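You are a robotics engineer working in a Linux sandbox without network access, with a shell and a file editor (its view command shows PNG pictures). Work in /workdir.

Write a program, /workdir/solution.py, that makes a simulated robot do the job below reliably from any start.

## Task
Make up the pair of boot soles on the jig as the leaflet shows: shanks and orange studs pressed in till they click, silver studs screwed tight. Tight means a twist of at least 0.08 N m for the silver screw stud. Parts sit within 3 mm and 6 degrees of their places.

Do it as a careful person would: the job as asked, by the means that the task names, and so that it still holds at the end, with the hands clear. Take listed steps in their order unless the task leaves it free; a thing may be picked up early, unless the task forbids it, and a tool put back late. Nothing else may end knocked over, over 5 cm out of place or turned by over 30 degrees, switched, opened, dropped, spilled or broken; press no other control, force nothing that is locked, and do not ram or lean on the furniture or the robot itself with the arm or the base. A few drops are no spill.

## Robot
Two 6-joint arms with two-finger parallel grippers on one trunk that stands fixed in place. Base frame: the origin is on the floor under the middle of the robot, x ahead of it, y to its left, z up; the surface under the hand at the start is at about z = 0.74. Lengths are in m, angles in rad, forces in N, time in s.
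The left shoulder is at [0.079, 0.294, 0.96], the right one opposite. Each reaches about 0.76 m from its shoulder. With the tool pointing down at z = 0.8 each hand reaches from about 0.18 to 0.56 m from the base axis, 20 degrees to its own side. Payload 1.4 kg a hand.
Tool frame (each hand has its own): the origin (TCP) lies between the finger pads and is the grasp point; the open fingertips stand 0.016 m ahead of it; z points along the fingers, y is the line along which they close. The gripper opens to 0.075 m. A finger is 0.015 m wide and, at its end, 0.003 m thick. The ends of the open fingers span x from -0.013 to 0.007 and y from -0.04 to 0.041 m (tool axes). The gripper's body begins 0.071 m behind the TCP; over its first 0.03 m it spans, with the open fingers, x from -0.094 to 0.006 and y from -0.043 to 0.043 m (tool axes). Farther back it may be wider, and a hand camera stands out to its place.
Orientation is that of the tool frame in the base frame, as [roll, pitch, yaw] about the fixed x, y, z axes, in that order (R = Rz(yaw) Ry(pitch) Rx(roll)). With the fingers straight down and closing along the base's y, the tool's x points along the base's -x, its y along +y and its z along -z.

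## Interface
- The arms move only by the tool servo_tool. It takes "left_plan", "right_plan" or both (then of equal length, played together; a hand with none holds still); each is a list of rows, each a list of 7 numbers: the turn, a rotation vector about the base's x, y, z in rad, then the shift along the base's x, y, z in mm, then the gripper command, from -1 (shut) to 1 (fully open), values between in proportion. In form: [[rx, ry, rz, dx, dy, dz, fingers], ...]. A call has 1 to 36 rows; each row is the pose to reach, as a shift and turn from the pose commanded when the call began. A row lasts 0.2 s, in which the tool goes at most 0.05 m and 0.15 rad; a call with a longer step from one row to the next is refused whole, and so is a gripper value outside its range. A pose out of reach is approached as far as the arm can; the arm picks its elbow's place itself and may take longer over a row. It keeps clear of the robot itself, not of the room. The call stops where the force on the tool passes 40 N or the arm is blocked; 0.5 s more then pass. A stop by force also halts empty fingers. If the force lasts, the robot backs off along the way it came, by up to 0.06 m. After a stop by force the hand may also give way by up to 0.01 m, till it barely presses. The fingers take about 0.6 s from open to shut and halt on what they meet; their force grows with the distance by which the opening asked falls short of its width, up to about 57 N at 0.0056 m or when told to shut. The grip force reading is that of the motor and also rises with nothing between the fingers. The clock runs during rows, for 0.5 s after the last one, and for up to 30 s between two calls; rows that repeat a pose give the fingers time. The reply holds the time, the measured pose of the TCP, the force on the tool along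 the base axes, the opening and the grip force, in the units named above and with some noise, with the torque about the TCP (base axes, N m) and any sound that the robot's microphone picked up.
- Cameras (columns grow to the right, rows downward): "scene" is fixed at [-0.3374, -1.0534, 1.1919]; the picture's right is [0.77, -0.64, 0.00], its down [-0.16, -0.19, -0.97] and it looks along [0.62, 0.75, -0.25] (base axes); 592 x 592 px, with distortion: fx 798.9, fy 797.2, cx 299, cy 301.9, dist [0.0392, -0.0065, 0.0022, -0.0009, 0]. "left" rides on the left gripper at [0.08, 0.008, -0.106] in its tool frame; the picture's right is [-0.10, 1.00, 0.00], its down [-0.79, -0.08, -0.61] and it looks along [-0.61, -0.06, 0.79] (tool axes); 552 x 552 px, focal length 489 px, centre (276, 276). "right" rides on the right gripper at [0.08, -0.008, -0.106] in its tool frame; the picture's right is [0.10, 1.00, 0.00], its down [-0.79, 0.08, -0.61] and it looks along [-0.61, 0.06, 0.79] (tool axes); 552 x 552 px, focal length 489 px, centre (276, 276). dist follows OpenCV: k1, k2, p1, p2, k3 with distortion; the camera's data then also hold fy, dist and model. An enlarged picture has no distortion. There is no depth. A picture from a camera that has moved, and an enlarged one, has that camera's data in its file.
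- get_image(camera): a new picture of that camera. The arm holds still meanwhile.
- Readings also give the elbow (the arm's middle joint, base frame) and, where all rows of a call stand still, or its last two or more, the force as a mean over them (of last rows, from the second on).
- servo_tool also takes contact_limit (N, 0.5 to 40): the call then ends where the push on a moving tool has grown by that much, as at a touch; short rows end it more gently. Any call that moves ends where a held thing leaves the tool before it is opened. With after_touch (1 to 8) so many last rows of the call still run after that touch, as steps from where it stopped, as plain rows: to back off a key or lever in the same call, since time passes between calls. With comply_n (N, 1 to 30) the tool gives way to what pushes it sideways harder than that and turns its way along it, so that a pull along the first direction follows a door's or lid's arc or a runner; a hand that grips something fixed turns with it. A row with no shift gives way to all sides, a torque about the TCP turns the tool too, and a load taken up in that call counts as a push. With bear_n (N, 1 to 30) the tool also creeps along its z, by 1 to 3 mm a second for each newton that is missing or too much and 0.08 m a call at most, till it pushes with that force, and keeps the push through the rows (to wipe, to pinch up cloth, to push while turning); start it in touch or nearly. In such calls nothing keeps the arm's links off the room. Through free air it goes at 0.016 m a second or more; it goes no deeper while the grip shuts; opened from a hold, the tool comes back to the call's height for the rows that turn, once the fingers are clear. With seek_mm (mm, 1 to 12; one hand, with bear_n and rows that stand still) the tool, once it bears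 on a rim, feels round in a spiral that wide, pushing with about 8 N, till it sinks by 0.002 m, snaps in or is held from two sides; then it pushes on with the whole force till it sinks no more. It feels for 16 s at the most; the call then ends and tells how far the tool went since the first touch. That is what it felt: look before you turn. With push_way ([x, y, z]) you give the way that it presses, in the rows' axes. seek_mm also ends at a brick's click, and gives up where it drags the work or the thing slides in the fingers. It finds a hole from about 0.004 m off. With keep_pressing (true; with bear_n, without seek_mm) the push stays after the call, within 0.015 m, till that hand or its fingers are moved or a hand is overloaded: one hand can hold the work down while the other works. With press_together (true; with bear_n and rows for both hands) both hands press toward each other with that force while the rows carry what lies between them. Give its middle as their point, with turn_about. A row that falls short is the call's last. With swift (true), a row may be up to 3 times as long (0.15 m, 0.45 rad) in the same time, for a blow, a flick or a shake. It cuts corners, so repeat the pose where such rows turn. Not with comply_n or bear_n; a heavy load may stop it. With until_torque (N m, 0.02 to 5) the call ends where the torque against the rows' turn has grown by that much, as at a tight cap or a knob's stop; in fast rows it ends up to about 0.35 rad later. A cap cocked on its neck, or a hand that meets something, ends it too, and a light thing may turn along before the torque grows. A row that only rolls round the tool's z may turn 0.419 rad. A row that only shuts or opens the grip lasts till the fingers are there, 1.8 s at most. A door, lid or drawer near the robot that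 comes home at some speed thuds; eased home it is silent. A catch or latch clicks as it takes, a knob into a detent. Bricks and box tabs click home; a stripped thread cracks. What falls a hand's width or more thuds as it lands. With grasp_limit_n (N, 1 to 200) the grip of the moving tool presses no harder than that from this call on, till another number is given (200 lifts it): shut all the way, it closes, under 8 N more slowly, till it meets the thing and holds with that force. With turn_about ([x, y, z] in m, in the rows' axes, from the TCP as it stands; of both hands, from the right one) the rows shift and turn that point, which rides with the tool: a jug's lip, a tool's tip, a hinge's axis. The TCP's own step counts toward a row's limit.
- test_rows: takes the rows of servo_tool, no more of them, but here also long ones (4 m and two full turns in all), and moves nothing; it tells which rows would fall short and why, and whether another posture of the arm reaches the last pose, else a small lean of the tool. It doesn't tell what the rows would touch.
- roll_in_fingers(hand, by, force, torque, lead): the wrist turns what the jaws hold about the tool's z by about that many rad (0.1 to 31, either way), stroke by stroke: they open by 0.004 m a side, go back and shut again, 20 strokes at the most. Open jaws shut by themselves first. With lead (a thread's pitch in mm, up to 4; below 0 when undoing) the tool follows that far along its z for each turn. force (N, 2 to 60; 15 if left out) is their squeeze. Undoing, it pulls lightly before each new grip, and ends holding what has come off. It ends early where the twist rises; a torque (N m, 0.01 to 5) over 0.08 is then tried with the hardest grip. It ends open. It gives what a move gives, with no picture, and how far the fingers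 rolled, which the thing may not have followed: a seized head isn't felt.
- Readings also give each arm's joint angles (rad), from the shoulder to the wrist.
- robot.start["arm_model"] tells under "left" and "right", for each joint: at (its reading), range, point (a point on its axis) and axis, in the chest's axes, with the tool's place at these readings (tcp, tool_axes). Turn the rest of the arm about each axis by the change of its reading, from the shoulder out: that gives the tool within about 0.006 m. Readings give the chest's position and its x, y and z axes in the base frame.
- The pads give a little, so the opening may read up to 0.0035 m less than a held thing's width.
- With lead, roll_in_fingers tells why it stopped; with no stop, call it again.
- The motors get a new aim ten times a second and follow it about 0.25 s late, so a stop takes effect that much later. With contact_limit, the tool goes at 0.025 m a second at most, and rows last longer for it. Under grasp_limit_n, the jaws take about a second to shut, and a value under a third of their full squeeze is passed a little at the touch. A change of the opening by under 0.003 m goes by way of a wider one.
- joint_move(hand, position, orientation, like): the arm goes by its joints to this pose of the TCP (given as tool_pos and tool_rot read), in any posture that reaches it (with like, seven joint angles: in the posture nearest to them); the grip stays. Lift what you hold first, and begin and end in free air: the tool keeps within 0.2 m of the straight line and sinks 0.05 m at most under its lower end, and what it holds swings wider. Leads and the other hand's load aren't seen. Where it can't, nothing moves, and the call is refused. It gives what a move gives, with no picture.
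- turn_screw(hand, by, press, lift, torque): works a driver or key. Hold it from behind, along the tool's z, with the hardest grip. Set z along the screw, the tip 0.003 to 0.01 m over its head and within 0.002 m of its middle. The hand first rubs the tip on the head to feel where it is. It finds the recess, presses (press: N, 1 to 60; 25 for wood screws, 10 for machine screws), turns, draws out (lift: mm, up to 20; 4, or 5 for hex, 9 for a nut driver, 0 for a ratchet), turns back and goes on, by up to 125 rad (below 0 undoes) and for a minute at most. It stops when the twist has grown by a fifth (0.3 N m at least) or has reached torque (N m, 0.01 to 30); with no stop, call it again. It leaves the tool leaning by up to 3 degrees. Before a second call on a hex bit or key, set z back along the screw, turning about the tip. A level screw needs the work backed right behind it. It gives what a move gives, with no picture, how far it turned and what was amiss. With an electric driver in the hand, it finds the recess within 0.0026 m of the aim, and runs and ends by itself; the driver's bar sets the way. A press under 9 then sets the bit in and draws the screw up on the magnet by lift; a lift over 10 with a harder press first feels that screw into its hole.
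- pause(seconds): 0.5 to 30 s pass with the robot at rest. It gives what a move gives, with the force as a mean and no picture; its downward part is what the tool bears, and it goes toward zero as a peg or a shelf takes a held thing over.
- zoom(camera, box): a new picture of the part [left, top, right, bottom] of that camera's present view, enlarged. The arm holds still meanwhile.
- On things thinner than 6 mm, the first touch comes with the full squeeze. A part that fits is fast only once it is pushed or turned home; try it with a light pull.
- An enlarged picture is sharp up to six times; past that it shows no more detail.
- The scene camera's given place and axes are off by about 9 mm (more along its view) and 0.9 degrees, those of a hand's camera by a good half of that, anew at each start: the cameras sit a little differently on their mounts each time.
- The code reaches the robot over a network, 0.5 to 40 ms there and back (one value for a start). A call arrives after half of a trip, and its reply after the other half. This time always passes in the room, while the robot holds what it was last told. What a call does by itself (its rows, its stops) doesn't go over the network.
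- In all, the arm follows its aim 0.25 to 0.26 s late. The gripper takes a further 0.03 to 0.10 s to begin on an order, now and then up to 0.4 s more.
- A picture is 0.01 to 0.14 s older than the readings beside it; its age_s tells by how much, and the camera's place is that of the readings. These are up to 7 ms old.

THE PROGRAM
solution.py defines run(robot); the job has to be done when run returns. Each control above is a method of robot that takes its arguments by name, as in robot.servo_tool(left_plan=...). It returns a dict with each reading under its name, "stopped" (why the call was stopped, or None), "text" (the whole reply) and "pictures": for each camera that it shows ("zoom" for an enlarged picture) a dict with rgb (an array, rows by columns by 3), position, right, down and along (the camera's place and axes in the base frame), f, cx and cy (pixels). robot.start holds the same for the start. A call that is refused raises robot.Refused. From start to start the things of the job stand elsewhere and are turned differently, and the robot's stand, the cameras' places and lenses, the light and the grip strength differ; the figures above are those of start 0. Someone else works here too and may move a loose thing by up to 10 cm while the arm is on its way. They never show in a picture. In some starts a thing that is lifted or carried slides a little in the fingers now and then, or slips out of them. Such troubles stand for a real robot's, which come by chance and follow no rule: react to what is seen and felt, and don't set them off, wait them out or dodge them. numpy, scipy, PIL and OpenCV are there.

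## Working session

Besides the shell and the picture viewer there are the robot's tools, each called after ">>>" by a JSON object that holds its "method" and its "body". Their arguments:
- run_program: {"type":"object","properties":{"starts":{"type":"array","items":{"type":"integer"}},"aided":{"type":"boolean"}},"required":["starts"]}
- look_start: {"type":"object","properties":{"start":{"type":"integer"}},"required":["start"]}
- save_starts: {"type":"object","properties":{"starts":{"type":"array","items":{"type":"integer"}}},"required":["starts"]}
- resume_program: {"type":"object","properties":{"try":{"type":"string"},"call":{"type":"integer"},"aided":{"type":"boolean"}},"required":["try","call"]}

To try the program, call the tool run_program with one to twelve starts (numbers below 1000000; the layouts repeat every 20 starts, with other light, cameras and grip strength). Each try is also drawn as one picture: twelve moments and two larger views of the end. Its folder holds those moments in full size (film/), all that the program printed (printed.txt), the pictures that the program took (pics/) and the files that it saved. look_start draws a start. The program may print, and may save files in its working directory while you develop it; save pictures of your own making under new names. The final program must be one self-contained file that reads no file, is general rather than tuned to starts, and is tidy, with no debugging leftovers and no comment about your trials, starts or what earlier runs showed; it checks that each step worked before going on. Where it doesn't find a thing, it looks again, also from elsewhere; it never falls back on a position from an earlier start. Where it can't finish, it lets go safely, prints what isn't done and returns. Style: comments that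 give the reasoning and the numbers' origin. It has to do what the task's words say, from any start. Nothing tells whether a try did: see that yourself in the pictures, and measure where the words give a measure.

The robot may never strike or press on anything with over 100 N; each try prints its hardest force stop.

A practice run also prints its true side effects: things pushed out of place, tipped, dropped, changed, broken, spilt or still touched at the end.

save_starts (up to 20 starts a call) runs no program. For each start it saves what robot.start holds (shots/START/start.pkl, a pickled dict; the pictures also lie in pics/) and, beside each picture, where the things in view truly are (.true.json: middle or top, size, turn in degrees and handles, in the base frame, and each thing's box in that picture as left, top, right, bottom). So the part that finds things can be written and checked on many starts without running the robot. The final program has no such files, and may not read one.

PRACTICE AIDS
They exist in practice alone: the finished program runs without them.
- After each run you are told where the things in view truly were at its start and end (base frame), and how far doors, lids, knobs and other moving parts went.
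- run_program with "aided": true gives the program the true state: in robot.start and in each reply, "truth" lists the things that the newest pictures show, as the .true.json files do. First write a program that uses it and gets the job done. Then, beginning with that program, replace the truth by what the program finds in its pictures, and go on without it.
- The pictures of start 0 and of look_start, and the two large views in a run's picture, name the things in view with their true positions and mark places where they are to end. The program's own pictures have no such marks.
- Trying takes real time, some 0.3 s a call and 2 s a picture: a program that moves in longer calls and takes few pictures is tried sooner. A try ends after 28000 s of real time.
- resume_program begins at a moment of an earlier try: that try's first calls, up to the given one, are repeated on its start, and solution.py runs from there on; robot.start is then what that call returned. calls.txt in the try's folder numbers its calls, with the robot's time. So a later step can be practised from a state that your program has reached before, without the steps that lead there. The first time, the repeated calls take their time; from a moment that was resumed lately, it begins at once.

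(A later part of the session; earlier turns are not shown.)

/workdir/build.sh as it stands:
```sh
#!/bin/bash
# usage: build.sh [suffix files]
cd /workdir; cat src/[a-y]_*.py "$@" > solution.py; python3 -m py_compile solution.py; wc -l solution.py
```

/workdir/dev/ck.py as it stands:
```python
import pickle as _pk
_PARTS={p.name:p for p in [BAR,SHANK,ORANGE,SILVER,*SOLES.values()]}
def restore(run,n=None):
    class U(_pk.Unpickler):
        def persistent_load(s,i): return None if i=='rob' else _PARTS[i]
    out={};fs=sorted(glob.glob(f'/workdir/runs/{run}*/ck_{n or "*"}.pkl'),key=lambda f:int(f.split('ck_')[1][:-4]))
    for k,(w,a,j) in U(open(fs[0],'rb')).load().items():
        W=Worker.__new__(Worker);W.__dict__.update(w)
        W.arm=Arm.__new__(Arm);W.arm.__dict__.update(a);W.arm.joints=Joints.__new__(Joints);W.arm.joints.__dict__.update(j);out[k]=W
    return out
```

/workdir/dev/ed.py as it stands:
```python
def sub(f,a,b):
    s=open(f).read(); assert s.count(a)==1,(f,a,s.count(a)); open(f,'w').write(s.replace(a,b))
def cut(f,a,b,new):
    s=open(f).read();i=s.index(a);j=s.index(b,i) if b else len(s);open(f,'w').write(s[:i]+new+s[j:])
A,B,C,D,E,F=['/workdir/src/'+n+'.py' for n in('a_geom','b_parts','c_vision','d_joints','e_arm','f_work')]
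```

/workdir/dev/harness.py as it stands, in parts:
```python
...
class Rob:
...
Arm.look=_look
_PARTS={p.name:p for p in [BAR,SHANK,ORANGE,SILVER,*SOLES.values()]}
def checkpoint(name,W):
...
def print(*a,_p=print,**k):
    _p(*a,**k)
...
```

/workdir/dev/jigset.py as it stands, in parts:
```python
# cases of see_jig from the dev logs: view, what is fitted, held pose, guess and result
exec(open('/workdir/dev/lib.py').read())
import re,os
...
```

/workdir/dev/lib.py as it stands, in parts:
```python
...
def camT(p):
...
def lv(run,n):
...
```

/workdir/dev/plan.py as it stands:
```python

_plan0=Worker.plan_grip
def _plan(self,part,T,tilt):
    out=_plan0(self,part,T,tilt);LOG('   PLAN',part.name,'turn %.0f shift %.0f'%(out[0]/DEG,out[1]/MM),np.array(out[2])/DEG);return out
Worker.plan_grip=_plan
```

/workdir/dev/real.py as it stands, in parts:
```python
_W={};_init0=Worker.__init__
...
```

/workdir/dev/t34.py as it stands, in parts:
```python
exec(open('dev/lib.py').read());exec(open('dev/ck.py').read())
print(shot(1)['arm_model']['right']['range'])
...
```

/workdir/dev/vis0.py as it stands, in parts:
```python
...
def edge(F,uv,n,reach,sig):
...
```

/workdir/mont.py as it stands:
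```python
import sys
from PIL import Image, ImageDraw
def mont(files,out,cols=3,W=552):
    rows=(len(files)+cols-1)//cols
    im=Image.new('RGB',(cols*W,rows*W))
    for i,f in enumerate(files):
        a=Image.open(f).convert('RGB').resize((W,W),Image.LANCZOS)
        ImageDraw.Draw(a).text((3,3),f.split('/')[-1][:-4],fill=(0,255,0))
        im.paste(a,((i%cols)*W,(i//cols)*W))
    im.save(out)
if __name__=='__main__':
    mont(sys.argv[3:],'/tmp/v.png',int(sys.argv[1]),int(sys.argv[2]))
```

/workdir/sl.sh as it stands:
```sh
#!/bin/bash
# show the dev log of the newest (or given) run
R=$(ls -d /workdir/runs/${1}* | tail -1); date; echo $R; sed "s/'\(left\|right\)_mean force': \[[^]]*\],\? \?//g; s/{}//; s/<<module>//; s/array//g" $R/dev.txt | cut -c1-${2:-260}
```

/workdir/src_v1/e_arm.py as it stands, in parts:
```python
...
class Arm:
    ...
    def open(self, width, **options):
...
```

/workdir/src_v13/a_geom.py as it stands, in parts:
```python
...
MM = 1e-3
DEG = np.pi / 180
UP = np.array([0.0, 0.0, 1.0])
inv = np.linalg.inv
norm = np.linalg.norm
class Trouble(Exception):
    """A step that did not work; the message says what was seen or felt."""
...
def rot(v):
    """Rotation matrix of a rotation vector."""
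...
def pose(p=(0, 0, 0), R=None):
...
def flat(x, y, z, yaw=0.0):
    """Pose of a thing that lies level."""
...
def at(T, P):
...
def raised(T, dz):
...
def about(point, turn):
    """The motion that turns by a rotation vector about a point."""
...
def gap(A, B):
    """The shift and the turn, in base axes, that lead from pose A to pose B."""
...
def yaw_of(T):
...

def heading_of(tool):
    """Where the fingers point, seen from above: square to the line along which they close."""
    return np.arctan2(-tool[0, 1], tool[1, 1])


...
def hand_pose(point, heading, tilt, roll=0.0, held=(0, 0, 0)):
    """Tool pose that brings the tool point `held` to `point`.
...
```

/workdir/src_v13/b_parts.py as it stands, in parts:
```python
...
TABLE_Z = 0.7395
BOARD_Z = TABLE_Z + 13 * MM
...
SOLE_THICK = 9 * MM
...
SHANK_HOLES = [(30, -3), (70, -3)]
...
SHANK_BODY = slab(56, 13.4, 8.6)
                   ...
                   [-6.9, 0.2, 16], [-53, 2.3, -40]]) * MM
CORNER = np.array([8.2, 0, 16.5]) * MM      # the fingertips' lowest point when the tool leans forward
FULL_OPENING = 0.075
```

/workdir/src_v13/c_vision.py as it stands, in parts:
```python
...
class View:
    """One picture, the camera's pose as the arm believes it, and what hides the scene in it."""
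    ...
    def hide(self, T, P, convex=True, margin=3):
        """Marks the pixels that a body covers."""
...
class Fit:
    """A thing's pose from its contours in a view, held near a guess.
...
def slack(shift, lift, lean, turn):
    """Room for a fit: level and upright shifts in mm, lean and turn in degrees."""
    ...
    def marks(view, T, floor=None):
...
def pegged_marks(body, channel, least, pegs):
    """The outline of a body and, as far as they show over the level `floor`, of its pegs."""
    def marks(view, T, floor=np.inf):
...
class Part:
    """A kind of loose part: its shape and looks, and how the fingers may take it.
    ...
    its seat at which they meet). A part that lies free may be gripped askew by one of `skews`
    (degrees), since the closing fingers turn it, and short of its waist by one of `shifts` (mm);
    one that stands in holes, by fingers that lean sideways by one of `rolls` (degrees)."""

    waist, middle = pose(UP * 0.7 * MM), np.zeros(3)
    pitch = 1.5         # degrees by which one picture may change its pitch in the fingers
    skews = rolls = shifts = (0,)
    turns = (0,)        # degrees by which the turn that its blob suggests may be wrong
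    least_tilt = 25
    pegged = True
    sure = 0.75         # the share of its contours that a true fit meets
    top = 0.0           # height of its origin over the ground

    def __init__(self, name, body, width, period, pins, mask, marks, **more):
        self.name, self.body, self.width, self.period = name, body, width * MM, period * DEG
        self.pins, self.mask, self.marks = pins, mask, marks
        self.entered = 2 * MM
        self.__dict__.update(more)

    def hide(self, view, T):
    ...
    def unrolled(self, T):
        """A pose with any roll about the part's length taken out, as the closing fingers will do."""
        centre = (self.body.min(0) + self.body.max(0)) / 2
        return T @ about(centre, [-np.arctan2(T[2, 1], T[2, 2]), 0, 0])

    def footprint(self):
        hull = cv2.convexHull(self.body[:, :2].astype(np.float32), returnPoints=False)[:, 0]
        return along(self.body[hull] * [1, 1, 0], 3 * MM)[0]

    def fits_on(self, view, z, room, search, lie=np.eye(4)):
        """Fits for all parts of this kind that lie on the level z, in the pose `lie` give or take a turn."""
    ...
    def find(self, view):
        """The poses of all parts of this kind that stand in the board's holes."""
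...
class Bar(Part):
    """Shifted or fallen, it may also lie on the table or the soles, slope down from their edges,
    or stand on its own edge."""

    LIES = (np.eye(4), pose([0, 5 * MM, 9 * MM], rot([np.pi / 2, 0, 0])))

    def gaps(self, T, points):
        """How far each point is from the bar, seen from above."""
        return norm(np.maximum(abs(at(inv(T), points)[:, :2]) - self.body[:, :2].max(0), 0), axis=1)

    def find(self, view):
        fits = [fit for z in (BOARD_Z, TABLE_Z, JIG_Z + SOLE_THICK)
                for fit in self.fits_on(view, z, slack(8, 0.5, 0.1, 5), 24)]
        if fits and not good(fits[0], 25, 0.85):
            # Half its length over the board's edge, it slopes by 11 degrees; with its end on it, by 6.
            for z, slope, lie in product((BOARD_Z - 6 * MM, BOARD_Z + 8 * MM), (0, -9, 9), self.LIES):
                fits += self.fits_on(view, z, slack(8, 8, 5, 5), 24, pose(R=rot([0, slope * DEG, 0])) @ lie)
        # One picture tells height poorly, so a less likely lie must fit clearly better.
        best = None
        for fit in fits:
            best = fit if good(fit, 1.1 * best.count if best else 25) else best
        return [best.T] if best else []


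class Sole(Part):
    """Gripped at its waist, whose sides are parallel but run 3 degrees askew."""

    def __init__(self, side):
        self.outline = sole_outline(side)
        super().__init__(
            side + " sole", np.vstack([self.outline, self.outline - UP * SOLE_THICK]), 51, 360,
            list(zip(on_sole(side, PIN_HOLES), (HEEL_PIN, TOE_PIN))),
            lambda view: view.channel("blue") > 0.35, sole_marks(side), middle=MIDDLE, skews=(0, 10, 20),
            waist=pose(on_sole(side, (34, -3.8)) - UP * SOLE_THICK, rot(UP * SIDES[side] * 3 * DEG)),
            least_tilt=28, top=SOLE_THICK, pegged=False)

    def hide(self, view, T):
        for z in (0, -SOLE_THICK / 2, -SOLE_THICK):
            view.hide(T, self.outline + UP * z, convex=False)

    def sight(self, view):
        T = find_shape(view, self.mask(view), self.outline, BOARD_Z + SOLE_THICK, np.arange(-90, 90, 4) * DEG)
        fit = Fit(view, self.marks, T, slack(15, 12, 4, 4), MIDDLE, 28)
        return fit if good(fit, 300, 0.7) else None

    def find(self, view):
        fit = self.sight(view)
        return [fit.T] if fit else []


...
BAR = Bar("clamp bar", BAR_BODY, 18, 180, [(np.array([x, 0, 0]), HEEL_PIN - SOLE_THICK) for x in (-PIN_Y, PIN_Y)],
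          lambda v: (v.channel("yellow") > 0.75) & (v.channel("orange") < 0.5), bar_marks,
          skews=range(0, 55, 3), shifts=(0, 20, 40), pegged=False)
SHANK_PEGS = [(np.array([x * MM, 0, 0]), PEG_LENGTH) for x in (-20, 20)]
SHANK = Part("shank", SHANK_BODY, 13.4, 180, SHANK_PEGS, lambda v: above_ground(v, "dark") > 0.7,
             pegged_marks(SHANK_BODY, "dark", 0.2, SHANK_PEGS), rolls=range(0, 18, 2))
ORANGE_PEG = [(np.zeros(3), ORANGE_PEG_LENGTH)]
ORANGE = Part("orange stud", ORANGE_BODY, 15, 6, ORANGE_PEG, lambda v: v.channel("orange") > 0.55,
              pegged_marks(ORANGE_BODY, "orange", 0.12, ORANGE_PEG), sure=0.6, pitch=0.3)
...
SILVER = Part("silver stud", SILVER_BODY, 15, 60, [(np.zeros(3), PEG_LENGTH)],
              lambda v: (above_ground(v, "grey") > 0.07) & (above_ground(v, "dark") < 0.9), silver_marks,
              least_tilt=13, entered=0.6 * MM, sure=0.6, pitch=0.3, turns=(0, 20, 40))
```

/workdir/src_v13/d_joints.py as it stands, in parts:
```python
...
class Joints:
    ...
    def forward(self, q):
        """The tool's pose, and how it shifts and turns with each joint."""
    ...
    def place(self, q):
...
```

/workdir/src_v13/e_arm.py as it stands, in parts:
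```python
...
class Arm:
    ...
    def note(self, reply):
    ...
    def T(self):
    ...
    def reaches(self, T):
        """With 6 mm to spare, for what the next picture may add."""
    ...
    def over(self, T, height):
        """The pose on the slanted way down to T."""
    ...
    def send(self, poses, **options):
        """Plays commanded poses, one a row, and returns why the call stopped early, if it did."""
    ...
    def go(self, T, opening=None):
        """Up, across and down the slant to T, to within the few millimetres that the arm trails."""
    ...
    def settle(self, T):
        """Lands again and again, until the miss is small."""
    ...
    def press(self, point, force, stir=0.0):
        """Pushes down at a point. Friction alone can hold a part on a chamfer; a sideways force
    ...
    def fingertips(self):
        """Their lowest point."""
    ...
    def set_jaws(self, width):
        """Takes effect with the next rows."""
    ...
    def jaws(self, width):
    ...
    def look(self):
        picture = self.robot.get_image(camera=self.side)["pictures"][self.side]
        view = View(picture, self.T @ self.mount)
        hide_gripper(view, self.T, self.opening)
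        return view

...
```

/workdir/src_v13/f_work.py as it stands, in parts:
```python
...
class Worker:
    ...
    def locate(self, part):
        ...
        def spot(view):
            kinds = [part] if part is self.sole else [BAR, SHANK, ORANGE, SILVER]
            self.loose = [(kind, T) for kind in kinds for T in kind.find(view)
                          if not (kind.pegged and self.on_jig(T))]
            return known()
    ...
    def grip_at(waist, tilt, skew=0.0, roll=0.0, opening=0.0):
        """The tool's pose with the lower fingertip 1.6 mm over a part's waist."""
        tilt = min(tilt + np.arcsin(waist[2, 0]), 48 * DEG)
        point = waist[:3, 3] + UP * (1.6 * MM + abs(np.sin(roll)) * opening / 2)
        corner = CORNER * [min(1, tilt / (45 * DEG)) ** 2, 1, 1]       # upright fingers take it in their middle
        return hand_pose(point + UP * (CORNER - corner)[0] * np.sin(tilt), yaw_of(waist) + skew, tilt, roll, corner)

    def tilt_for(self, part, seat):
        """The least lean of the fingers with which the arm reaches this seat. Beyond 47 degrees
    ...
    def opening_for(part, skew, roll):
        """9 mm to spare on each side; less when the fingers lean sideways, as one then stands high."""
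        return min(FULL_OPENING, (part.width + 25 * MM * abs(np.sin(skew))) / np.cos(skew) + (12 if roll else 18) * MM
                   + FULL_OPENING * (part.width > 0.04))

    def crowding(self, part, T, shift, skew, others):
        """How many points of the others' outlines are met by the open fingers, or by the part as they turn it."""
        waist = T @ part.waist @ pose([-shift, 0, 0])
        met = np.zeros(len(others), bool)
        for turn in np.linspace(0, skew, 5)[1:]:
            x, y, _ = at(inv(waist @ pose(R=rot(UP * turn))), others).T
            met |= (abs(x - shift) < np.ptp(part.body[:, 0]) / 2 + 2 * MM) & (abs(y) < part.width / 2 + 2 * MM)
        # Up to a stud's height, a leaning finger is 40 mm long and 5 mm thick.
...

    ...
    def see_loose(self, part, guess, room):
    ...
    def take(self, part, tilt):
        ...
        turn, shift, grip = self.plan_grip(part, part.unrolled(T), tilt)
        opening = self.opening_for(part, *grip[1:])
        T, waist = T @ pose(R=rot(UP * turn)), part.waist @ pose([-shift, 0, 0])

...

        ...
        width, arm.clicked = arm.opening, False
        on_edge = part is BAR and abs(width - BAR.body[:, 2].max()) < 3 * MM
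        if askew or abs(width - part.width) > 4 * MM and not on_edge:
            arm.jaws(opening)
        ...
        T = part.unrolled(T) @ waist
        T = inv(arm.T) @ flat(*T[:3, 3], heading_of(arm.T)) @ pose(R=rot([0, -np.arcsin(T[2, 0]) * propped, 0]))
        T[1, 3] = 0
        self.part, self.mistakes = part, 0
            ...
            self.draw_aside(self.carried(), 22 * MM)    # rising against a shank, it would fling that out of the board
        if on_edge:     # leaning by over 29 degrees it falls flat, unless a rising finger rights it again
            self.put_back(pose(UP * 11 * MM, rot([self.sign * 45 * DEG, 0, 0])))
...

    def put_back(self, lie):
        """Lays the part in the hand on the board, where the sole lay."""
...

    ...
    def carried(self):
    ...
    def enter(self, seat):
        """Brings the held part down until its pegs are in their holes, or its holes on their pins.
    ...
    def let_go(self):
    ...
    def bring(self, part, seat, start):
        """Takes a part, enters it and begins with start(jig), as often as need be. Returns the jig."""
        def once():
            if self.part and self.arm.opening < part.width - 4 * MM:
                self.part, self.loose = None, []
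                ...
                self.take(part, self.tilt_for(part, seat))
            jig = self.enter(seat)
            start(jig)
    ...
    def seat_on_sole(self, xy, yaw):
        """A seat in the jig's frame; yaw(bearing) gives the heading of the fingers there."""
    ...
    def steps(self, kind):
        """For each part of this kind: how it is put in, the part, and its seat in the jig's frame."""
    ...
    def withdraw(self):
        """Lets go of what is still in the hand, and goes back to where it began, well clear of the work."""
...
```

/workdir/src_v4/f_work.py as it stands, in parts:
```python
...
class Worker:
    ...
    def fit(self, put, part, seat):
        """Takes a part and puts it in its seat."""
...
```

```bash
cd /workdir && ./sl.sh 046_start132 220 | awk '/===== 5/{f=1} f' | grep -n "search\|fits_on\|=====\|PRINT" | head -70 | cut -c1-200
```

```text
1:===== 5 left shank 19:52:53
2:#138 t=256.9  left go<search<locate  (13, ([131.2, -154.9, -37.9])) -> [452.5 215.0 903.9] F [-0.3, -0.5, 0.7] M [0.01, -0.01, -0.02] w 0.0749 0.2   1.9s
3:#139 pic 52 left ['search', 'locate'] 1.0s
4:   fit fits_on share 1.00 n 68 x [-0.4 -0.3 -0.0 -0.0 0.0 0.8 -0.5 0.0 0.0] doubt [0.2 0.5 0.5 0.1 0.1 0.7] T [585.1 212.7 752.5] [-0.0 -0.0 90.8]
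5:   fit fits_on share 0.27 n 6 x [0.0 0.4 -0.0 0.0 -0.0 -0.5 -0.0 0.0 0.0] doubt [4.0 0.9 0.5 0.1 0.1 3.6] T [586.7 -5.9 752.5] [0.0 -0.0 35.5]
6:   fit fits_on share 1.00 n 35 x [0.1 -0.0 -0.0 -0.0 0.0 -0.3 -0.2 0.0] doubt [0.3 0.2 0.5 0.1 0.1 4.9] T [489.4 236.3 752.5] [-0.0 0.0 -0.3]
7:   fit fits_on share 1.00 n 35 x [0.2 -0.2 -0.0 0.0 -0.0 -0.2 -0.1 0.0] doubt [0.3 0.2 0.5 0.1 0.1 4.8] T [490.1 186.3 752.5] [0.0 -0.0 -0.2]
8:   fit fits_on share 1.00 n 33 x [0.2 -0.0 -0.0 -0.0 -0.0 -0.2 -0.2 0.0] doubt [0.4 0.2 0.5 0.1 0.1 4.9] T [534.4 236.9 752.5] [-0.0 -0.0 -0.2]
9:   fit fits_on share 1.00 n 32 x [0.1 -0.2 -0.0 -0.0 -0.0 0.0 -0.2 0.0] doubt [0.4 0.2 0.5 0.1 0.1 4.9] T [535.1 186.9 752.5] [-0.0 -0.0 0.0]
10:   fit fits_on share 0.86 n 102 x [-0.7 1.3 0.1 -0.0 0.0 4.6 -0.0 0.3 0.1 0.1] doubt [0.2 0.2 0.5 0.1 0.1 1.6] T [444.1 235.7 752.6] [-0.0 -0.0 58.6]
11:   fit fits_on share 0.82 n 88 x [-0.1 1.6 0.1 -0.0 -0.0 -9.0 -0.1 0.2 0.1 0.2] doubt [0.1 0.2 0.5 0.1 0.1 1.8] T [444.1 235.7 752.6] [0.0 -0.0 65.0]
12:   fit fits_on share 0.55 n 67 x [0.8 1.9 -0.0 0.0 0.0 4.3 -0.1 -0.0 -0.1 0.2] doubt [0.1 0.3 0.5 0.1 0.1 2.4] T [443.7 236.1 752.5] [0.0 0.0 98.3]
13:   fit fits_on share 0.74 n 87 x [-1.5 0.8 -0.0 -0.0 -0.0 -0.4 -0.2 0.1 0.1 -0.0] doubt [0.2 0.1 0.5 0.1 0.1 1.8] T [444.7 185.9 752.5] [-0.0 -0.0 -0.4]
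14:   fit fits_on share 0.71 n 83 x [-0.7 2.0 -0.0 0.0 -0.0 -2.2 -0.0 -0.1 -0.0 0.2] doubt [0.2 0.2 0.5 0.1 0.1 2.2] T [444.8 186.7 752.5] [0.0 -0.0 17.8]
15:   fit fits_on share 0.75 n 85 x [-0.6 2.0 -0.0 -0.0 0.0 6.2 -0.2 -0.0 -0.0 0.2] doubt [0.2 0.2 0.5 0.1 0.1 2.2] T [444.3 186.3 752.5] [-0.0 0.0 46.2]
16:   fit fits_on share 0.37 n 27 x [-0.2 7.2 -0.1 -0.0 -0.0 -2.9 -0.0 0.0 0.0 0.0] doubt [0.5 0.7 0.5 0.1 0.1 4.3] T [601.1 -8.0 752.4] [-0.0 -0.0 21.1]
17:   fit fits_on share 0.55 n 35 x [-1.1 9.5 -0.2 -0.0 0.0 4.3 -0.0 0.0 -0.0 0.1] doubt [0.4 0.9 0.5 0.1 0.1 3.8] T [596.7 -8.5 752.3] [-0.0 0.0 48.3]
18:   fit fits_on share 0.43 n 26 x [4.4 4.1 -0.1 -0.0 0.0 -2.0 -0.1 0.1 0.0 0.0] doubt [0.6 1.2 0.5 0.1 0.1 3.8] T [602.5 -8.7 752.4] [-0.0 0.0 62.0]
67:===== 6 left orange stud 19:53:47
118:===== 7 left orange stud 19:54:54
124:PRINT Trying again: the orange stud is no longer where it was seen.
125:#188 t=337.6  left go<search<locate  (6, ([13.7, -1.0, 35.9])) -> [516.1 195.3 841.1] F [-0.6, -0.4, -1.6] M [-0.05, -0.03, 0.03] w 0.0327 0.0   1.5s
126:#189 t=341.5  left go<search<locate  (15, ([-15.1, 20.0, 55.8])) -> [502.3 215.5 903.9] F [-0.5, 0.1, -0.2] M [-0.03, 0.03, -0.05] w 0.0748 0.0   2.9s
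127:#190 pic 69 left ['search', 'locate'] 1.0s
128:   fit fits_on share 0.98 n 80 x [0.1 -1.7 0.1 -0.0 -0.0 0.3 0.3 0.0 0.0] doubt [0.4 0.3 0.5 0.1 0.1 0.4] T [543.8 58.8 752.6] [-0.0 -0.0 0.3]
129:   fit fits_on share 0.11 n 1 x [1.0 -2.6 0.1 0.0 -0.0 -1.5 -0.1 0.0 0.0] doubt [1.4 2.5 0.5 0.1 0.1 4.7] T [622.4 -19.9 752.6] [0.0 -0.0 16.5]
130:   fit fits_on share 1.00 n 39 x [0.1 -0.2 -0.0 0.0 -0.0 0.1 -0.1 0.0] doubt [0.2 0.2 0.5 0.1 0.1 4.7] T [492.1 185.8 752.5] [0.0 -0.0 0.1]
131:   fit fits_on share 1.00 n 36 x [0.1 -0.0 -0.0 -0.0 0.0 -0.2 -0.2 0.0] doubt [0.3 0.2 0.5 0.1 0.1 4.9] T [536.6 236.4 752.5] [-0.0 0.0 -0.2]
132:   fit fits_on share 1.00 n 35 x [0.3 -0.3 -0.0 -0.0 0.0 0.1 -0.1 0.0] doubt [0.3 0.2 0.5 0.1 0.1 4.9] T [537.2 186.3 752.5] [-0.0 0.0 0.1]
133:   fit fits_on share 0.73 n 100 x [-0.4 0.6 0.0 -0.0 0.0 4.6 -0.0 0.1 0.0 0.0] doubt [0.1 0.1 0.5 0.1 0.1 1.4] T [446.1 235.1 752.5] [-0.0 0.0 58.6]
134:   fit fits_on share 0.60 n 76 x [0.1 1.6 -0.0 -0.0 -0.0 1.3 -0.0 -0.0 0.0 0.0] doubt [0.1 0.1 0.5 0.1 0.1 2.1] T [445.2 235.6 752.5] [0.0 -0.0 75.3]
135:   fit fits_on share 0.55 n 75 x [0.4 1.5 -0.0 -0.0 -0.0 0.5 -0.2 0.0 -0.1 0.0] doubt [0.1 0.1 0.5 0.1 0.1 1.8] T [445.3 235.4 752.5] [-0.0 -0.0 94.5]
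136:   fit fits_on share 0.69 n 94 x [-0.9 0.8 -0.0 0.0 -0.0 0.2 -0.2 0.0 0.0 -0.0] doubt [0.1 0.1 0.5 0.1 0.1 1.5] T [446.8 185.4 752.5] [0.0 -0.0 0.2]
137:   fit fits_on share 0.66 n 83 x [-0.4 1.9 -0.0 0.0 -0.0 -1.5 0.0 -0.1 -0.2 0.2] doubt [0.1 0.1 0.5 0.1 0.1 2.3] T [446.6 186.3 752.5] [0.0 0.0 18.5]
138:   fit fits_on share 0.61 n 83 x [-0.0 1.8 -0.0 -0.0 0.0 1.3 -0.1 -0.1 -0.1 0.2] doubt [0.1 0.2 0.5 0.1 0.1 2.2] T [446.5 186.0 752.5] [-0.0 0.0 41.3]
195:===== 8 left orange stud 19:56:25
263:===== 9 left orange stud 19:58:03
269:PRINT Trying again: the orange stud is no longer where it was seen.
270:#249 t=434.5  left go<search<locate  (5, ([11.2, -1.1, 33.1])) -> [559.8 196.0 834.6] F [-5.8, 1.0, -0.3] M [0.05, -0.1, 0.06] w 0.0324 0.0   2.2s
271:#250 t=437.9  left go<search<locate  (13, ([-60.7, 21.7, 60.4])) -> [501.5 215.9 905.2] F [0.6, 0.8, 0.6] M [0.02, -0.02, 0.0] w 0.075 0.1   5.6s
272:#251 pic 90 left ['search', 'locate'] 1.8s
273:   fit fits_on share 0.98 n 81 x [0.3 -1.6 0.1 -0.0 -0.0 0.1 0.3 0.0 0.0] doubt [0.3 0.3 0.5 0.1 0.1 0.4] T [543.7 58.9 752.6] [-0.0 -0.0 0.1]
274:   fit fits_on share 0.33 n 3 x [1.1 -2.2 0.1 0.0 -0.0 -1.3 -0.1 0.0 0.0] doubt [1.3 2.1 0.5 0.1 0.1 4.6] T [622.9 -18.2 752.6] [0.0 -0.0 10.7]
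275:   fit fits_on share 1.00 n 35 x [0.2 -0.2 -0.0 0.0 -0.0 -0.1 -0.2 0.0] doubt [0.3 0.2 0.5 0.1 0.1 4.9] T [537.0 186.4 752.5] [0.0 -0.0 -0.1]
276:   fit fits_on share 0.66 n 19 x [1.3 -1.0 0.0 0.0 0.0 0.1 0.4 0.0] doubt [0.6 0.6 0.5 0.1 0.1 5.0] T [597.6 25.5 752.5] [0.0 0.0 0.1]
277:   fit fits_on share 0.68 n 93 x [-0.5 0.6 0.0 -0.0 0.0 4.9 -0.0 0.2 0.1 0.0] doubt [0.1 0.1 0.5 0.1 0.1 1.4] T [446.0 235.2 752.5] [-0.0 -0.0 58.9]
278:   fit fits_on share 0.70 n 88 x [-0.2 0.8 0.0 0.0 -0.0 -9.9 -0.0 0.0 0.2 0.1] doubt [0.1 0.1 0.5 0.1 0.1 1.6] T [445.9 235.2 752.5] [0.0 -0.0 64.1]
279:   fit fits_on share 0.60 n 82 x [0.7 1.6 -0.0 -0.0 -0.0 -2.0 -0.1 -0.1 -0.0 0.1] doubt [0.1 0.1 0.5 0.1 0.1 2.2] T [445.1 235.8 752.5] [-0.0 -0.0 92.0]
280:   fit fits_on share 0.68 n 93 x [-0.8 1.0 -0.0 0.0 -0.0 0.1 -0.1 -0.1 -0.0 0.0] doubt [0.1 0.1 0.5 0.1 0.1 1.5] T [446.6 185.5 752.5] [0.0 -0.0 0.1]
281:   fit fits_on share 0.64 n 80 x [-0.4 2.0 -0.0 0.0 0.0 0.1 0.0 -0.1 -0.2 0.1] doubt [0.1 0.2 0.5 0.1 0.1 2.2] T [446.5 186.3 752.5] [0.0 0.0 20.1]
282:   fit fits_on share 0.54 n 74 x [0.5 1.5 -0.0 -0.0 0.0 3.0 -0.2 -0.1 0.1 0.1] doubt [0.1 0.2 0.5 0.1 0.1 2.1] T [446.9 186.0 752.5] [-0.0 -0.0 43.0]
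349:===== 10 right orange stud 19:59:51
394:===== 11 right orange stud 20:01:00
447:===== 12 right orange stud 20:02:08
507:===== 13 right orange stud 20:03:11
653:===== 14 right silver stud 20:04:38
756:===== 15 right silver stud 20:08:47
844:===== 16 left silver stud 20:13:04
950:===== 17 left silver stud 20:18:30
1040:PRINT Both soles are made up.
```

```bash
cd /workdir && python3 mont.py 3 520 runs/046_start132/o068.jpg runs/046_start132/o089.jpg runs/046_start132/o091.jpg; ./sl.sh 046_start132 220 | awk '/===== 7/{f=1} f' | grep -v fits_on | sed -n 1,26p | cut -c1-200
```

```text
===== 7 left orange stud 19:54:54
   PLAN orange stud turn 336 shift 0 [33.0 0.0 0.0]
#185 t=332.1  left go<take<once  (5, ([8.7, -1.9, 32.6])) -> [658.6 28.7 826.4] F [-3.3, 1.3, -0.3] M [0.02, -0.01, -0.01] w 0.0276 0.1   3.0s
#186 t=335.7  left go<take<once  (15, ([-152.0, 166.1, -10.7])) -> [517.3 194.9 823.8] F [3.2, -0.1, 1.6] M [0.02, 0.1, -0.02] w 0.0327 0.0   3.2s
#187 pic 68 left ['see_loose', 'take'] 2.0s
   fit see_loose share 0.00 n 0 x [0.0 0.0 0.0 0.0 0.0 0.0 0.0 0.0] doubt [2.0 2.0 1.2 0.3 0.3 2.0] T [490.1 186.3 752.5] [0.0 0.0 -24.2]
PRINT Trying again: the orange stud is no longer where it was seen.
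#188 t=337.6  left go<search<locate  (6, ([13.7, -1.0, 35.9])) -> [516.1 195.3 841.1] F [-0.6, -0.4, -1.6] M [-0.05, -0.03, 0.03] w 0.0327 0.0   1.5s
#189 t=341.5  left go<search<locate  (15, ([-15.1, 20.0, 55.8])) -> [502.3 215.5 903.9] F [-0.5, 0.1, -0.2] M [-0.03, 0.03, -0.05] w 0.0748 0.0   2.9s
#190 pic 69 left ['search', 'locate'] 1.0s
   PLAN orange stud turn 336 shift 0 [33.0 0.0 0.0]
#191 t=345.4  left go<take<once  (14, ([3.5, -19.6, -91.7])) -> [504.0 195.9 811.1] F [-1.3, 1.1, 0.0] M [-0.03, 0.03, 0.02] w 0.0334 0.1   3.6s
#192 pic 70 left ['see_loose', 'take'] 0.9s
   fit see_loose share 1.00 n 58 x [-1.6 -0.7 -0.9 0.0 -0.0 -0.1 0.0 0.0] doubt [1.3 0.2 0.8 0.3 0.3 1.9] T [490.4 185.8 751.6] [0.0 -0.0 -24.0]
#193 t=347.9  left land<take<once  (9, ([4.6, -9.1, -22.6])) -> [507.2 187.5 787.3] F [-1.8, 0.4, -0.5] M [-0.04, 0.03, -0.01] w 0.0334 0.0   1.7s
   LAND lead [2.4 -0.2 -0.6] [0.1 -0.2 0.0] off [-1.5 0.3 -1.3] [0.1 -0.0 -0.2]
#194 pic 71 left ['see_loose', 'take'] 0.9s
   fit see_loose share 1.00 n 63 x [-0.5 -0.7 -0.1 -0.0 -0.0 0.0 -0.1 0.0] doubt [1.4 0.1 0.6 0.3 0.3 2.0] T [489.7 185.3 751.5] [-0.0 -0.0 -24.0]
#195 t=349.2  left press<take<once  (3, ([-8.3, 2.6, -9.0])) -> [506.4 188.1 785.5] F [0.4, 1.5, 1.6] M [-0.01, 0.07, 0.02] w 0.0334 0.0   1.5s
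   PRESS (2,)  moved [-1.0 0.4 -1.6] [0.2 0.5 0.1]
#196 pic 72 left ['see_loose', 'take'] 1.2s
   fit see_loose share 1.00 n 64 x [-3.0 0.6 -0.1 -0.0 -0.0 -0.1 -0.6 0.0] doubt [0.5 0.1 0.2 0.3 0.3 2.0] T [487.1 187.1 752.4] [-0.0 -0.0 -24.0]
#197 t=351.9  left land<settle<take  (10, ([5.7, -2.2, 9.0])) -> [505.3 189.1 789.4] F [-0.7, 0.5, 0.5] M [-0.04, 0.03, -0.04] w 0.0334 0.1   3.5s
   LAND lead [2.4 -1.1 -1.5] [0.0 -0.1 0.1] off [-0.1 1.4 1.5] [0.1 -0.2 -0.1]
#198 t=354.5  left land<settle<take  (10, ([-0.1, -0.8, -0.9])) -> [505.4 187.7 787.0] F [-0.9, 0.6, 1.0] M [0.01, 0.01, -0.04] w 0.0334 0.0   2.5s
   LAND lead [2.3 -1.2 -1.0] [-0.0 -0.1 0.2] off [0.2 0.2 -0.9] [0.1 0.1 -0.1]
```

View /tmp/v.png

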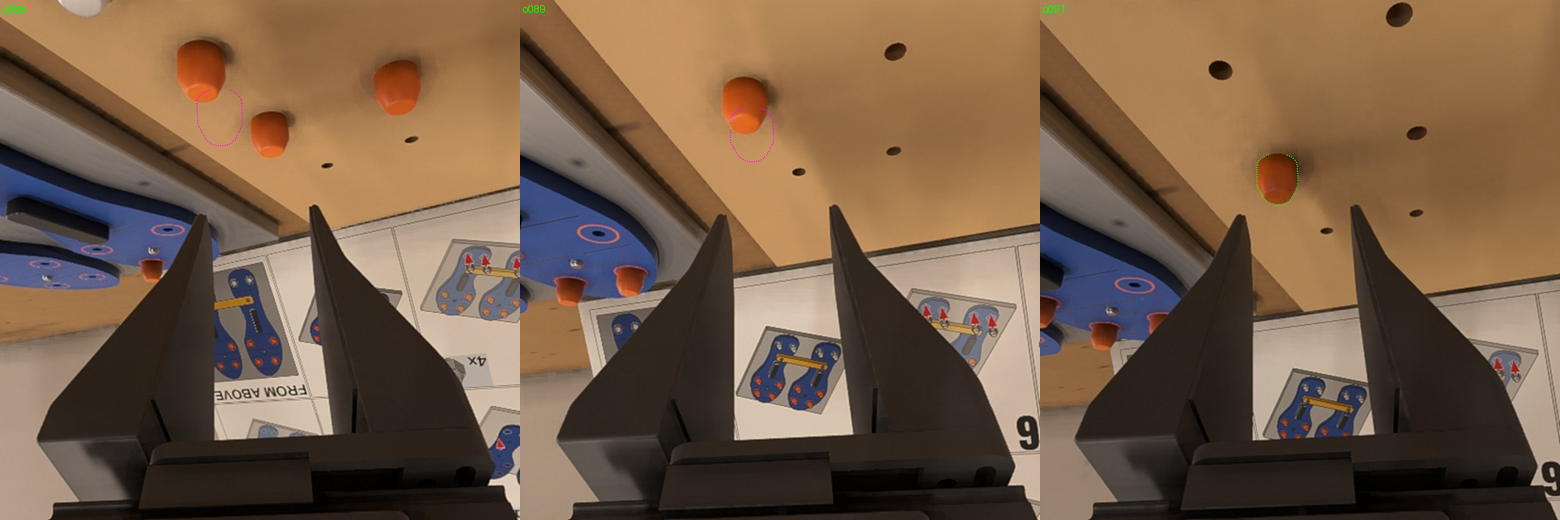

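```bash
cd /workdir && cat > /tmp/a.py <<'EOF'
exec(open('dev/lib.py').read());exec(open('dev/ck.py').read())
import os
for d in sorted(glob.glob('runs/046*')+glob.glob('runs/045*')):
    run=d[5:];W=restore(run);out={'left':[],'right':[]}
    for f in sorted(glob.glob(d+'/v*.pkl')):
        v=pickle.load(open(f,'rb'));read=W[v['side']].arm.joints.place(v['q'])
        out[v['side']].append((int(f[-7:-4]),(inv(read)@camT(v['pic']))))
    s=''
    for side,L in out.items():
        P=np.array([T[:3,3] for _,T in L]);e=norm(P-np.median(P,0),axis=1)*1e3
        s+=' %s n%d med %.2f p90 %.2f max %.1f >1mm: %s'%(side,len(e),np.median(e),np.percentile(e,90),e.max(),[(L[i][0],round(e[i],1)) for i in np.flatnonzero(e>1)][:8])
    print(run,s.replace('np.float64',''))
EOF
python3 /tmp/a.py
```

```text
045_start110  left n76 med 0.29 p90 0.49 max 0.8 >1mm: [] right n80 med 0.31 p90 0.57 max 0.8 >1mm: []
045_start111  left n78 med 0.29 p90 0.52 max 0.8 >1mm: [] right n100 med 0.38 p90 0.61 max 0.8 >1mm: []
045_start112  left n76 med 0.28 p90 0.48 max 0.9 >1mm: [] right n85 med 0.39 p90 0.62 max 1.0 >1mm: []
045_start113  left n82 med 0.31 p90 0.49 max 0.7 >1mm: [] right n86 med 0.32 p90 0.55 max 0.8 >1mm: []
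045_start114  left n77 med 0.29 p90 0.60 max 1.4 >1mm: [(56, (1.4))] right n89 med 0.40 p90 0.96 max 1.4 >1mm: [(132, (1.2)), (133, (1.4)), (135, (1.1)), (141, (1.1)), (145, (1.0)), (146, (1.1))]
045_start115  left n75 med 0.27 p90 0.40 max 0.6 >1mm: [] right n99 med 0.35 p90 0.54 max 0.8 >1mm: []
045_start116  left n84 med 0.31 p90 0.55 max 0.7 >1mm: [] right n115 med 0.48 p90 1.07 max 1.3 >1mm: [(32, (1.1)), (149, (1.1)), (153, (1.2)), (155, (1.2)), (159, (1.1)), (160, (1.1)), (161, (1.1)), (163, (1.1))]
045_start117  left n73 med 0.27 p90 0.49 max 0.6 >1mm: [] right n98 med 0.34 p90 0.64 max 0.9 >1mm: []
045_start118  left n72 med 0.35 p90 0.59 max 0.7 >1mm: [] right n91 med 0.33 p90 0.76 max 1.4 >1mm: [(141, (1.4)), (148, (1.1))]
045_start119  left n83 med 0.30 p90 0.52 max 0.8 >1mm: [] right n99 med 0.35 p90 0.63 max 0.9 >1mm: []
045_start120  left n76 med 0.30 p90 0.48 max 0.7 >1mm: [] right n129 med 0.33 p90 0.64 max 1.0 >1mm: []
045_start121  left n73 med 0.29 p90 0.51 max 0.7 >1mm: [] right n83 med 0.36 p90 0.64 max 0.9 >1mm: []
046_start122  left n69 med 0.29 p90 0.59 max 0.8 >1mm: [] right n88 med 0.41 p90 0.75 max 1.0 >1mm: [(39, (1.0)), (40, (1.0))]
046_start123  left n79 med 0.31 p90 0.60 max 0.8 >1mm: [] right n91 med 0.40 p90 0.86 max 1.1 >1mm: [(144, (1.0)), (150, (1.1)), (152, (1.1))]
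046_start124  left n74 med 0.34 p90 0.50 max 0.8 >1mm: [] right n93 med 0.34 p90 0.62 max 0.9 >1mm: []
046_start125  left n75 med 0.29 p90 0.51 max 0.7 >1mm: [] right n99 med 0.32 p90 0.57 max 0.8 >1mm: []
046_start126  left n13 med 0.30 p90 0.42 max 0.5 >1mm: [] right n129 med 0.36 p90 0.72 max 1.2 >1mm: [(35, (1.1)), (36, (1.2)), (37, (1.2)), (38, (1.2))]
046_start127  left n77 med 0.33 p90 0.56 max 0.9 >1mm: [] right n81 med 0.38 p90 0.74 max 1.0 >1mm: [(139, (1.0))]
046_start128  left n77 med 0.32 p90 0.57 max 0.9 >1mm: [] right n101 med 0.40 p90 0.75 max 1.0 >1mm: []
046_start129  left n74 med 0.33 p90 0.54 max 0.8 >1mm: [] right n123 med 0.37 p90 0.80 max 1.3 >1mm: [(169, (1.3)), (170, (1.2)), (174, (1.0)), (175, (1.1)), (176, (1.2)), (178, (1.1)), (179, (1.3))]
046_start130  left n69 med 0.29 p90 0.46 max 0.7 >1mm: [] right n85 med 0.36 p90 0.56 max 0.8 >1mm: []
046_start131  left n179 med 0.28 p90 0.44 max 0.6 >1mm: [] right n18 med 0.27 p90 0.51 max 0.6 >1mm: []
046_start132  left n78 med 0.33 p90 0.56 max 1.6 >1mm: [(68, (1.6)), (89, (1.3))] right n99 med 0.36 p90 0.67 max 0.8 >1mm: []
046_start133  left n72 med 0.29 p90 0.54 max 0.8 >1mm: [] right n87 med 0.37 p90 0.66 max 0.9 >1mm: []
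```

```bash
cd /workdir && sed -n 186,188p runs/046_start132/calls.txt | cut -c1-600; python3 - <<'EOF'
import pickle,glob
for f in glob.glob('/workdir/runs/*/log.pkl')[:3]:
    L=pickle.load(open(f,'rb'))
    for e in (L if isinstance(L,list) else L.values()):
        if isinstance(e,dict) and e.get('pictures'): print(f,list(e.keys()));break
        if isinstance(e,(tuple,list)):
            for x in e:
                if isinstance(x,dict) and x.get('pictures'): print(f,list(x.keys()));break
            else: continue
            break
EOF
```

```text
186 335.7 s servo_tool
187 335.8 s get_image
188 337.6 s servo_tool
```

```bash
cd /workdir && cat > /tmp/e2.py <<'EOF'
exec(open('dev/ed.py').read())
sub(A,'''def heading_of(tool):''','''def roll_of(T):
    return np.arctan2(T[2, 1], T[2, 2])


def heading_of(tool):''')
sub(B,'''FULL_OPENING = 0.075''','''FAR_CORNER = np.array([-6.9, 0, 16.2]) * MM     # and when it leans backward
FULL_OPENING = 0.075''')
sub(B,'''CORNER = np.array([8.2, 0, 16.5]) * MM      # the''','''CORNER = np.array([8.2, 0, 16.5]) * MM          # the''')
sub(E,'''        picture = self.robot.get_image(camera=self.side)["pictures"][self.side]
        view = View(picture, self.T @ self.mount)
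''','''        """A picture is up to 0.14 s older than its readings, so it counts only once the arm is at rest."""
        for _ in range(4):
            before = self.read
            self.note(self.robot.get_image(camera=self.side))
            if norm(gap(before, self.read)[:3]) < 0.6 * MM:
                break
            self.send([self.sent] * 2)
        view = View(self.reply["pictures"][self.side], self.T @ self.mount)
''')
# parts
sub(C,'''    least_tilt = 25
    pegged = True''','''    least_tilt = 25
    unrolls = 180       # degrees of roll that level fingers take out as they close
    pegged = True''')
sub(C,'''        self.entered = 2 * MM
''','''        self.entered, self.centre = 2 * MM, (body.min(0) + body.max(0)) / 2
''')
cut(C,'''        """A pose with any roll about the part's length taken out''','''    def footprint''','''        """A pose with the roll about the part's length taken out, as far as the closing fingers will do that."""
        return T @ about(self.centre, [-np.clip(roll_of(T), -self.unrolls * DEG, self.unrolls * DEG), 0, 0])

''')
sub(C,'''    or stand on its own edge."""

    LIES = (np.eye(4), pose([0, 5 * MM, 9 * MM], rot([np.pi / 2, 0, 0])))

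''','''    or stand on its own edge."""

    def rolled(self, angle):
        """Its pose on the ground after rolling over by this angle, in its former frame."""
        T = about(self.centre, [angle, 0, 0])
        return raised(T, -at(T, self.body)[:, 2].min())

''')
sub(C,'''            for z, slope, lie in product((BOARD_Z - 6 * MM, BOARD_Z + 8 * MM), (0, -9, 9), self.LIES):
                fits += self.fits_on(view, z, slack(8, 8, 5, 5), 24, pose(R=rot([0, slope * DEG, 0])) @ lie)
''','''            for z, slope, roll in product((BOARD_Z - 6 * MM, BOARD_Z + 8 * MM), (0, -9, 9), (0, 90)):
                lie = pose(R=rot([0, slope * DEG, 0])) @ self.rolled(roll * DEG)
                fits += self.fits_on(view, z, slack(8, 8, 5, 5), 24, lie)
''')
sub(C,'''    """Gripped at its waist, whose sides are parallel but run 3 degrees askew."""''',
'''    """Gripped at its waist, whose sides are parallel but run 3 degrees askew. Fingers that meet
    it rolled by 10 degrees or more, the slope of its diagonal, would stand it on its edge."""''')
sub(C,'''least_tilt=28, top=SOLE_THICK, pegged=False)''','''least_tilt=28, unrolls=4, top=SOLE_THICK, pegged=False)''')
sub(C,'''ORANGE_PEG = [''','''FALLEN_SHANK = Bar("fallen shank", SHANK_BODY, 13.4, 180, [], SHANK.mask, pegged_marks(SHANK_BODY, "dark", 0.2, []),
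                   skews=(0, 15, 30), rolls=(0, 8, 16), pegged=False)
SHANK_BY_ENDS = Part("shank", SHANK_BODY, 56, 180, SHANK_PEGS, SHANK.mask, SHANK.marks)
ORANGE_PEG = [''')
# work
sub(F,'''            kinds = [part] if part is self.sole else [BAR, SHANK, ORANGE, SILVER]
''','''            kinds = {self.sole: [part], FALLEN_SHANK: [part, ORANGE, SILVER]}.get(part, [BAR, SHANK, ORANGE, SILVER])
            for kind, seat in self.fitted:
                if kind is SHANK:       # it must not pass for a fallen one
                    view.hide(self.jig @ seat, kind.body, margin=12)
''')
sub(F,'''        return hand_pose(point + UP * (CORNER - corner)[0] * np.sin(tilt), yaw_of(waist) + skew, tilt, roll, corner)''',
'''        point = point + UP * (CORNER - corner)[0] * np.sin(tilt)
        return hand_pose(point, yaw_of(waist) + skew, tilt, roll + roll_of(waist), corner)''')
cut(F,'''        return min(FULL_OPENING, (part.width + 25 * MM''','''    def crowding''','''        spare = 12 * MM if abs(roll) > DEG else FULL_OPENING if part.width > 0.04 else 18 * MM
        return min(FULL_OPENING, (part.width + 25 * MM * abs(np.sin(skew))) / np.cos(skew) + spare)

''')
sub(F,'''        opening = self.opening_for(part, *grip[1:])
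''','''        opening = self.opening_for(part, grip[1], grip[2] + roll_of(part.unrolled(T)))
''')
sub(F,'''        on_edge = part is BAR and abs(width - BAR.body[:, 2].max()) < 3 * MM
''','''        on_edge = isinstance(part, Bar) and abs(width - part.body[:, 2].max()) < 3 * MM
''')
sub(F,'''        T = inv(arm.T) @ flat(*T[:3, 3], heading_of(arm.T)) @ pose(R=rot([0, -np.arcsin(T[2, 0]) * propped, 0]))
''','''        lean = rot([0, -np.arcsin(T[2, 0]) * propped, 0]) @ rot([roll_of(T), 0, 0])
        T = inv(arm.T) @ flat(*T[:3, 3], heading_of(arm.T)) @ pose(R=lean)
''')
sub(F,'''        if on_edge:     # leaning by over 29''','''        if part is BAR and on_edge:     # leaning by over 29''')
sub(F,'''    def put_back(self, lie):''','''    def take_fallen_shank(self):
        """Takes it by its ends with the fingers leaning backward, so that it is upright once they lean forward.

        The gripper's body allows 43 degrees one way and the camera 47 the other, and the arm can
        do that only sideways. So the shank is first laid on the free table, pointing ahead."""
        arm, part, place = self.arm, FALLEN_SHANK, flat(0.35, self.sign * 0.3, TABLE_Z)

        def set_down(T):
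            arm.go(raised(T, 3 * MM) @ inv(self.held))
            arm.press(self.carried()[:3, 3], 1.5)
            self.let_go()

        def tool():
            """The lower corner of the fingertips on the table, flush with the shank's top face."""
            heading, ground = yaw_of(T) - self.sign * np.pi / 2, at(T, part.body)[:, 2].min()
            corner = at(flat(*at(T, part.centre)[:2], ground, heading), [part.centre[2], 0, 0])
            return hand_pose(corner, heading, -43 * DEG, held=FAR_CORNER)

        self.take(part, part.least_tilt * DEG)
        on_back = arm.opening > 11 * MM
        set_down(raised(place, 2.4 * MM * (not on_back)))
        lie = part.rolled(self.sign * (180 if on_back else 90) * DEG)
        T = place @ lie
        arm.go(arm.over(tool(), 30 * MM), FULL_OPENING)
        view = arm.look()       # to which side do its pegs point?
        fits = [Fit(view, lambda *seen: SHANK.marks(*seen, -np.inf), place @ flat(0, 0, 0, turn) @ lie,
                    slack(5, 5, 2, 5), part.centre, 50) for turn in (0, np.pi)[:2 - on_back]]
        T = max(fits, key=lambda fit: fit.count).T
        arm.go(arm.over(tool(), 15 * MM))
        for height in (3 * MM, 0):
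            T = self.see_loose(SHANK_BY_ENDS, T, slack(4, 4, 1, 2))
            arm.settle(raised(tool(), height))
        arm.press(arm.fingertips(), 1)
        T = self.see_loose(SHANK_BY_ENDS, T, slack(2, 2, 1, 2))
        arm.jaws(0)
        if abs(arm.opening - SHANK_BY_ENDS.width) > 4 * MM:
            raise Trouble("the fingers missed the ends of the shank")
        self.part, self.held = SHANK_BY_ENDS, inv(arm.T) @ T
        self.held[1, 3], self.taken = 0, self.held
        if on_back:
            T = place @ part.rolled(self.sign * 97 * DEG)
            set_down(T)
            self.loose = [(part, T)]
            raise Trouble("the shank lay on its back")

    def put_back(self, lie):''')
cut(F,'''        def once():
            if self.part and self.arm.opening < part.width - 4 * MM:''','''            jig = self.enter(seat)''','''        doubts = 0

        def once():
            nonlocal doubts
            if self.part and self.arm.opening < self.part.width - 4 * MM:
                self.part, self.loose, doubts = None, [], 2
            # A shank stands only in its holes: not if it has slipped out, or two tries have not found it so.
            if self.part is None and part is SHANK and doubts >= 2:
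                self.take_fallen_shank()
            elif self.part is None:
                doubts += 1
                self.take(part, self.tilt_for(part, seat))
''')
EOF
python3 /tmp/e2.py && cat > /tmp/a.py <<'EOF'
exec(open('dev/lib.py').read());exec(open('dev/ck.py').read())
for run in ['046_start126','046_start131','046_start132','046_start122']:
  W=restore(run)
  for side,w in W.items():
    a=w.arm;s=w.sign
    seat=w.jig@w.seat_on_sole(np.mean(SHANK_HOLES,0),lambda b:0)
    out=[a.reaches(hand_pose(seat[:3,3]+UP*dz,yaw_of(seat)-s*np.pi/2,47*DEG,held=CORNER)) for dz in (0,0.02,0.06)]
    for h in (90,-90):
      for t in (-43,40):
        out.append(a.reaches(hand_pose(np.array([0.35,s*0.3,TABLE_Z]),h*DEG,t*DEG,held=CORNER)))
    out.append(a.reaches(hand_pose(np.array([0.35,s*0.3,TABLE_Z]),0,25*DEG,held=CORNER)))
    out.append(a.reaches(hand_pose(np.array([0.35,s*0.3,TABLE_Z]),0,45*DEG,held=CORNER)))
    print(run,side,[bool(o) for o in out])
import time
for n in (45,46,47,49,51,55):
    v=lv('046_start126',n);t=time.time();r=FALLEN_SHANK.find(v);print(n,[(T[:3,3]*1e3,roll_of(T)/DEG,yaw_of(T)/DEG,np.arcsin(T[2,0])/DEG) for T in r],time.time()-t)
EOF
python3 /tmp/a.py
```

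```text
046_start126 left [True, True, True, True, True, True, True, True, True]
046_start126 right [True, True, True, True, True, True, True, True, True]
046_start131 left [True, True, True, True, True, True, True, True, True]
046_start131 right [True, True, True, True, True, True, True, True, True]
046_start132 left [True, True, True, True, True, True, True, True, True]
046_start132 right [True, True, True, True, True, True, True, True, True]
046_start122 left [True, True, True, True, True, True, True, True, True]
046_start122 right [True, True, True, True, True, True, True, True, True]
45 [(array([ 617.043, -249.472,  753.5  ]), np.float64(90.03115513904272), np.float64(12.40761181995874), np.float64(0.9962413832186717))] 0.870927095413208
46 [(array([ 617.867, -250.003,  753.493]), np.float64(89.86356915238706), np.float64(12.431425960726692), np.float64(0.5761954175983522))] 0.6960132122039795
47 [(array([ 616.253, -249.551,  754.093]), np.float64(90.76280776312811), np.float64(12.323730500542943), np.float64(1.2771170151402154))] 1.0374584197998047
49 [(array([ 622.812, -247.777,  744.413]), np.float64(3.396208244540303), np.float64(9.751285161978341), np.float64(6.33346315193094))] 0.528214693069458
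51 [(array([ 616.156, -252.735,  752.338]), np.float64(90.18979808429417), np.float64(15.014037402931914), np.float64(6.3217013200963095))] 0.48689985275268555
55 [(array([ 617.597, -252.172,  753.424]), np.float64(89.17123219562485), np.float64(12.318903553235424), np.float64(0.998941555081094))] 0.6649138927459717
```

```bash
cd /workdir && sed -i 's/\[BAR,SHANK,ORANGE,SILVER,\*SOLES.values()\]/[BAR,SHANK,FALLEN_SHANK,ORANGE,SILVER,*SOLES.values()]/' dev/harness.py dev/ck.py && cat > dev/res2.py <<'EOF'
def run(robot):
    global ROB
    ROB=Rob(robot)
    W=restore(RUN,CK);_W.update(W)
    for w in W.values(): w.arm.note(ROB.start);w.arm.sent=w.arm.rest=w.arm.read;w.arm.set_jaws(w.arm.opening);w.loose=[];w.fitted=W['right'].fitted
    w=W[SIDE];put,part,seat=w.steps(KIND)[0]
    w.part=part;w.parked=False
    try: put(part,seat);print('done')
    except Trouble as t: print('FAILED',t)
    w.withdraw()
EOF
echo 'RESUME=None;RLAST=17;LAST=17;SALT=0;RUN="046_start126";CK=106;SIDE="right";KIND="shank"' > dev/cfg.py; ./build.sh dev/harness.py dev/cfg.py dev/real.py dev/plan.py dev/res2.py
```

```text
1774 solution.py
```

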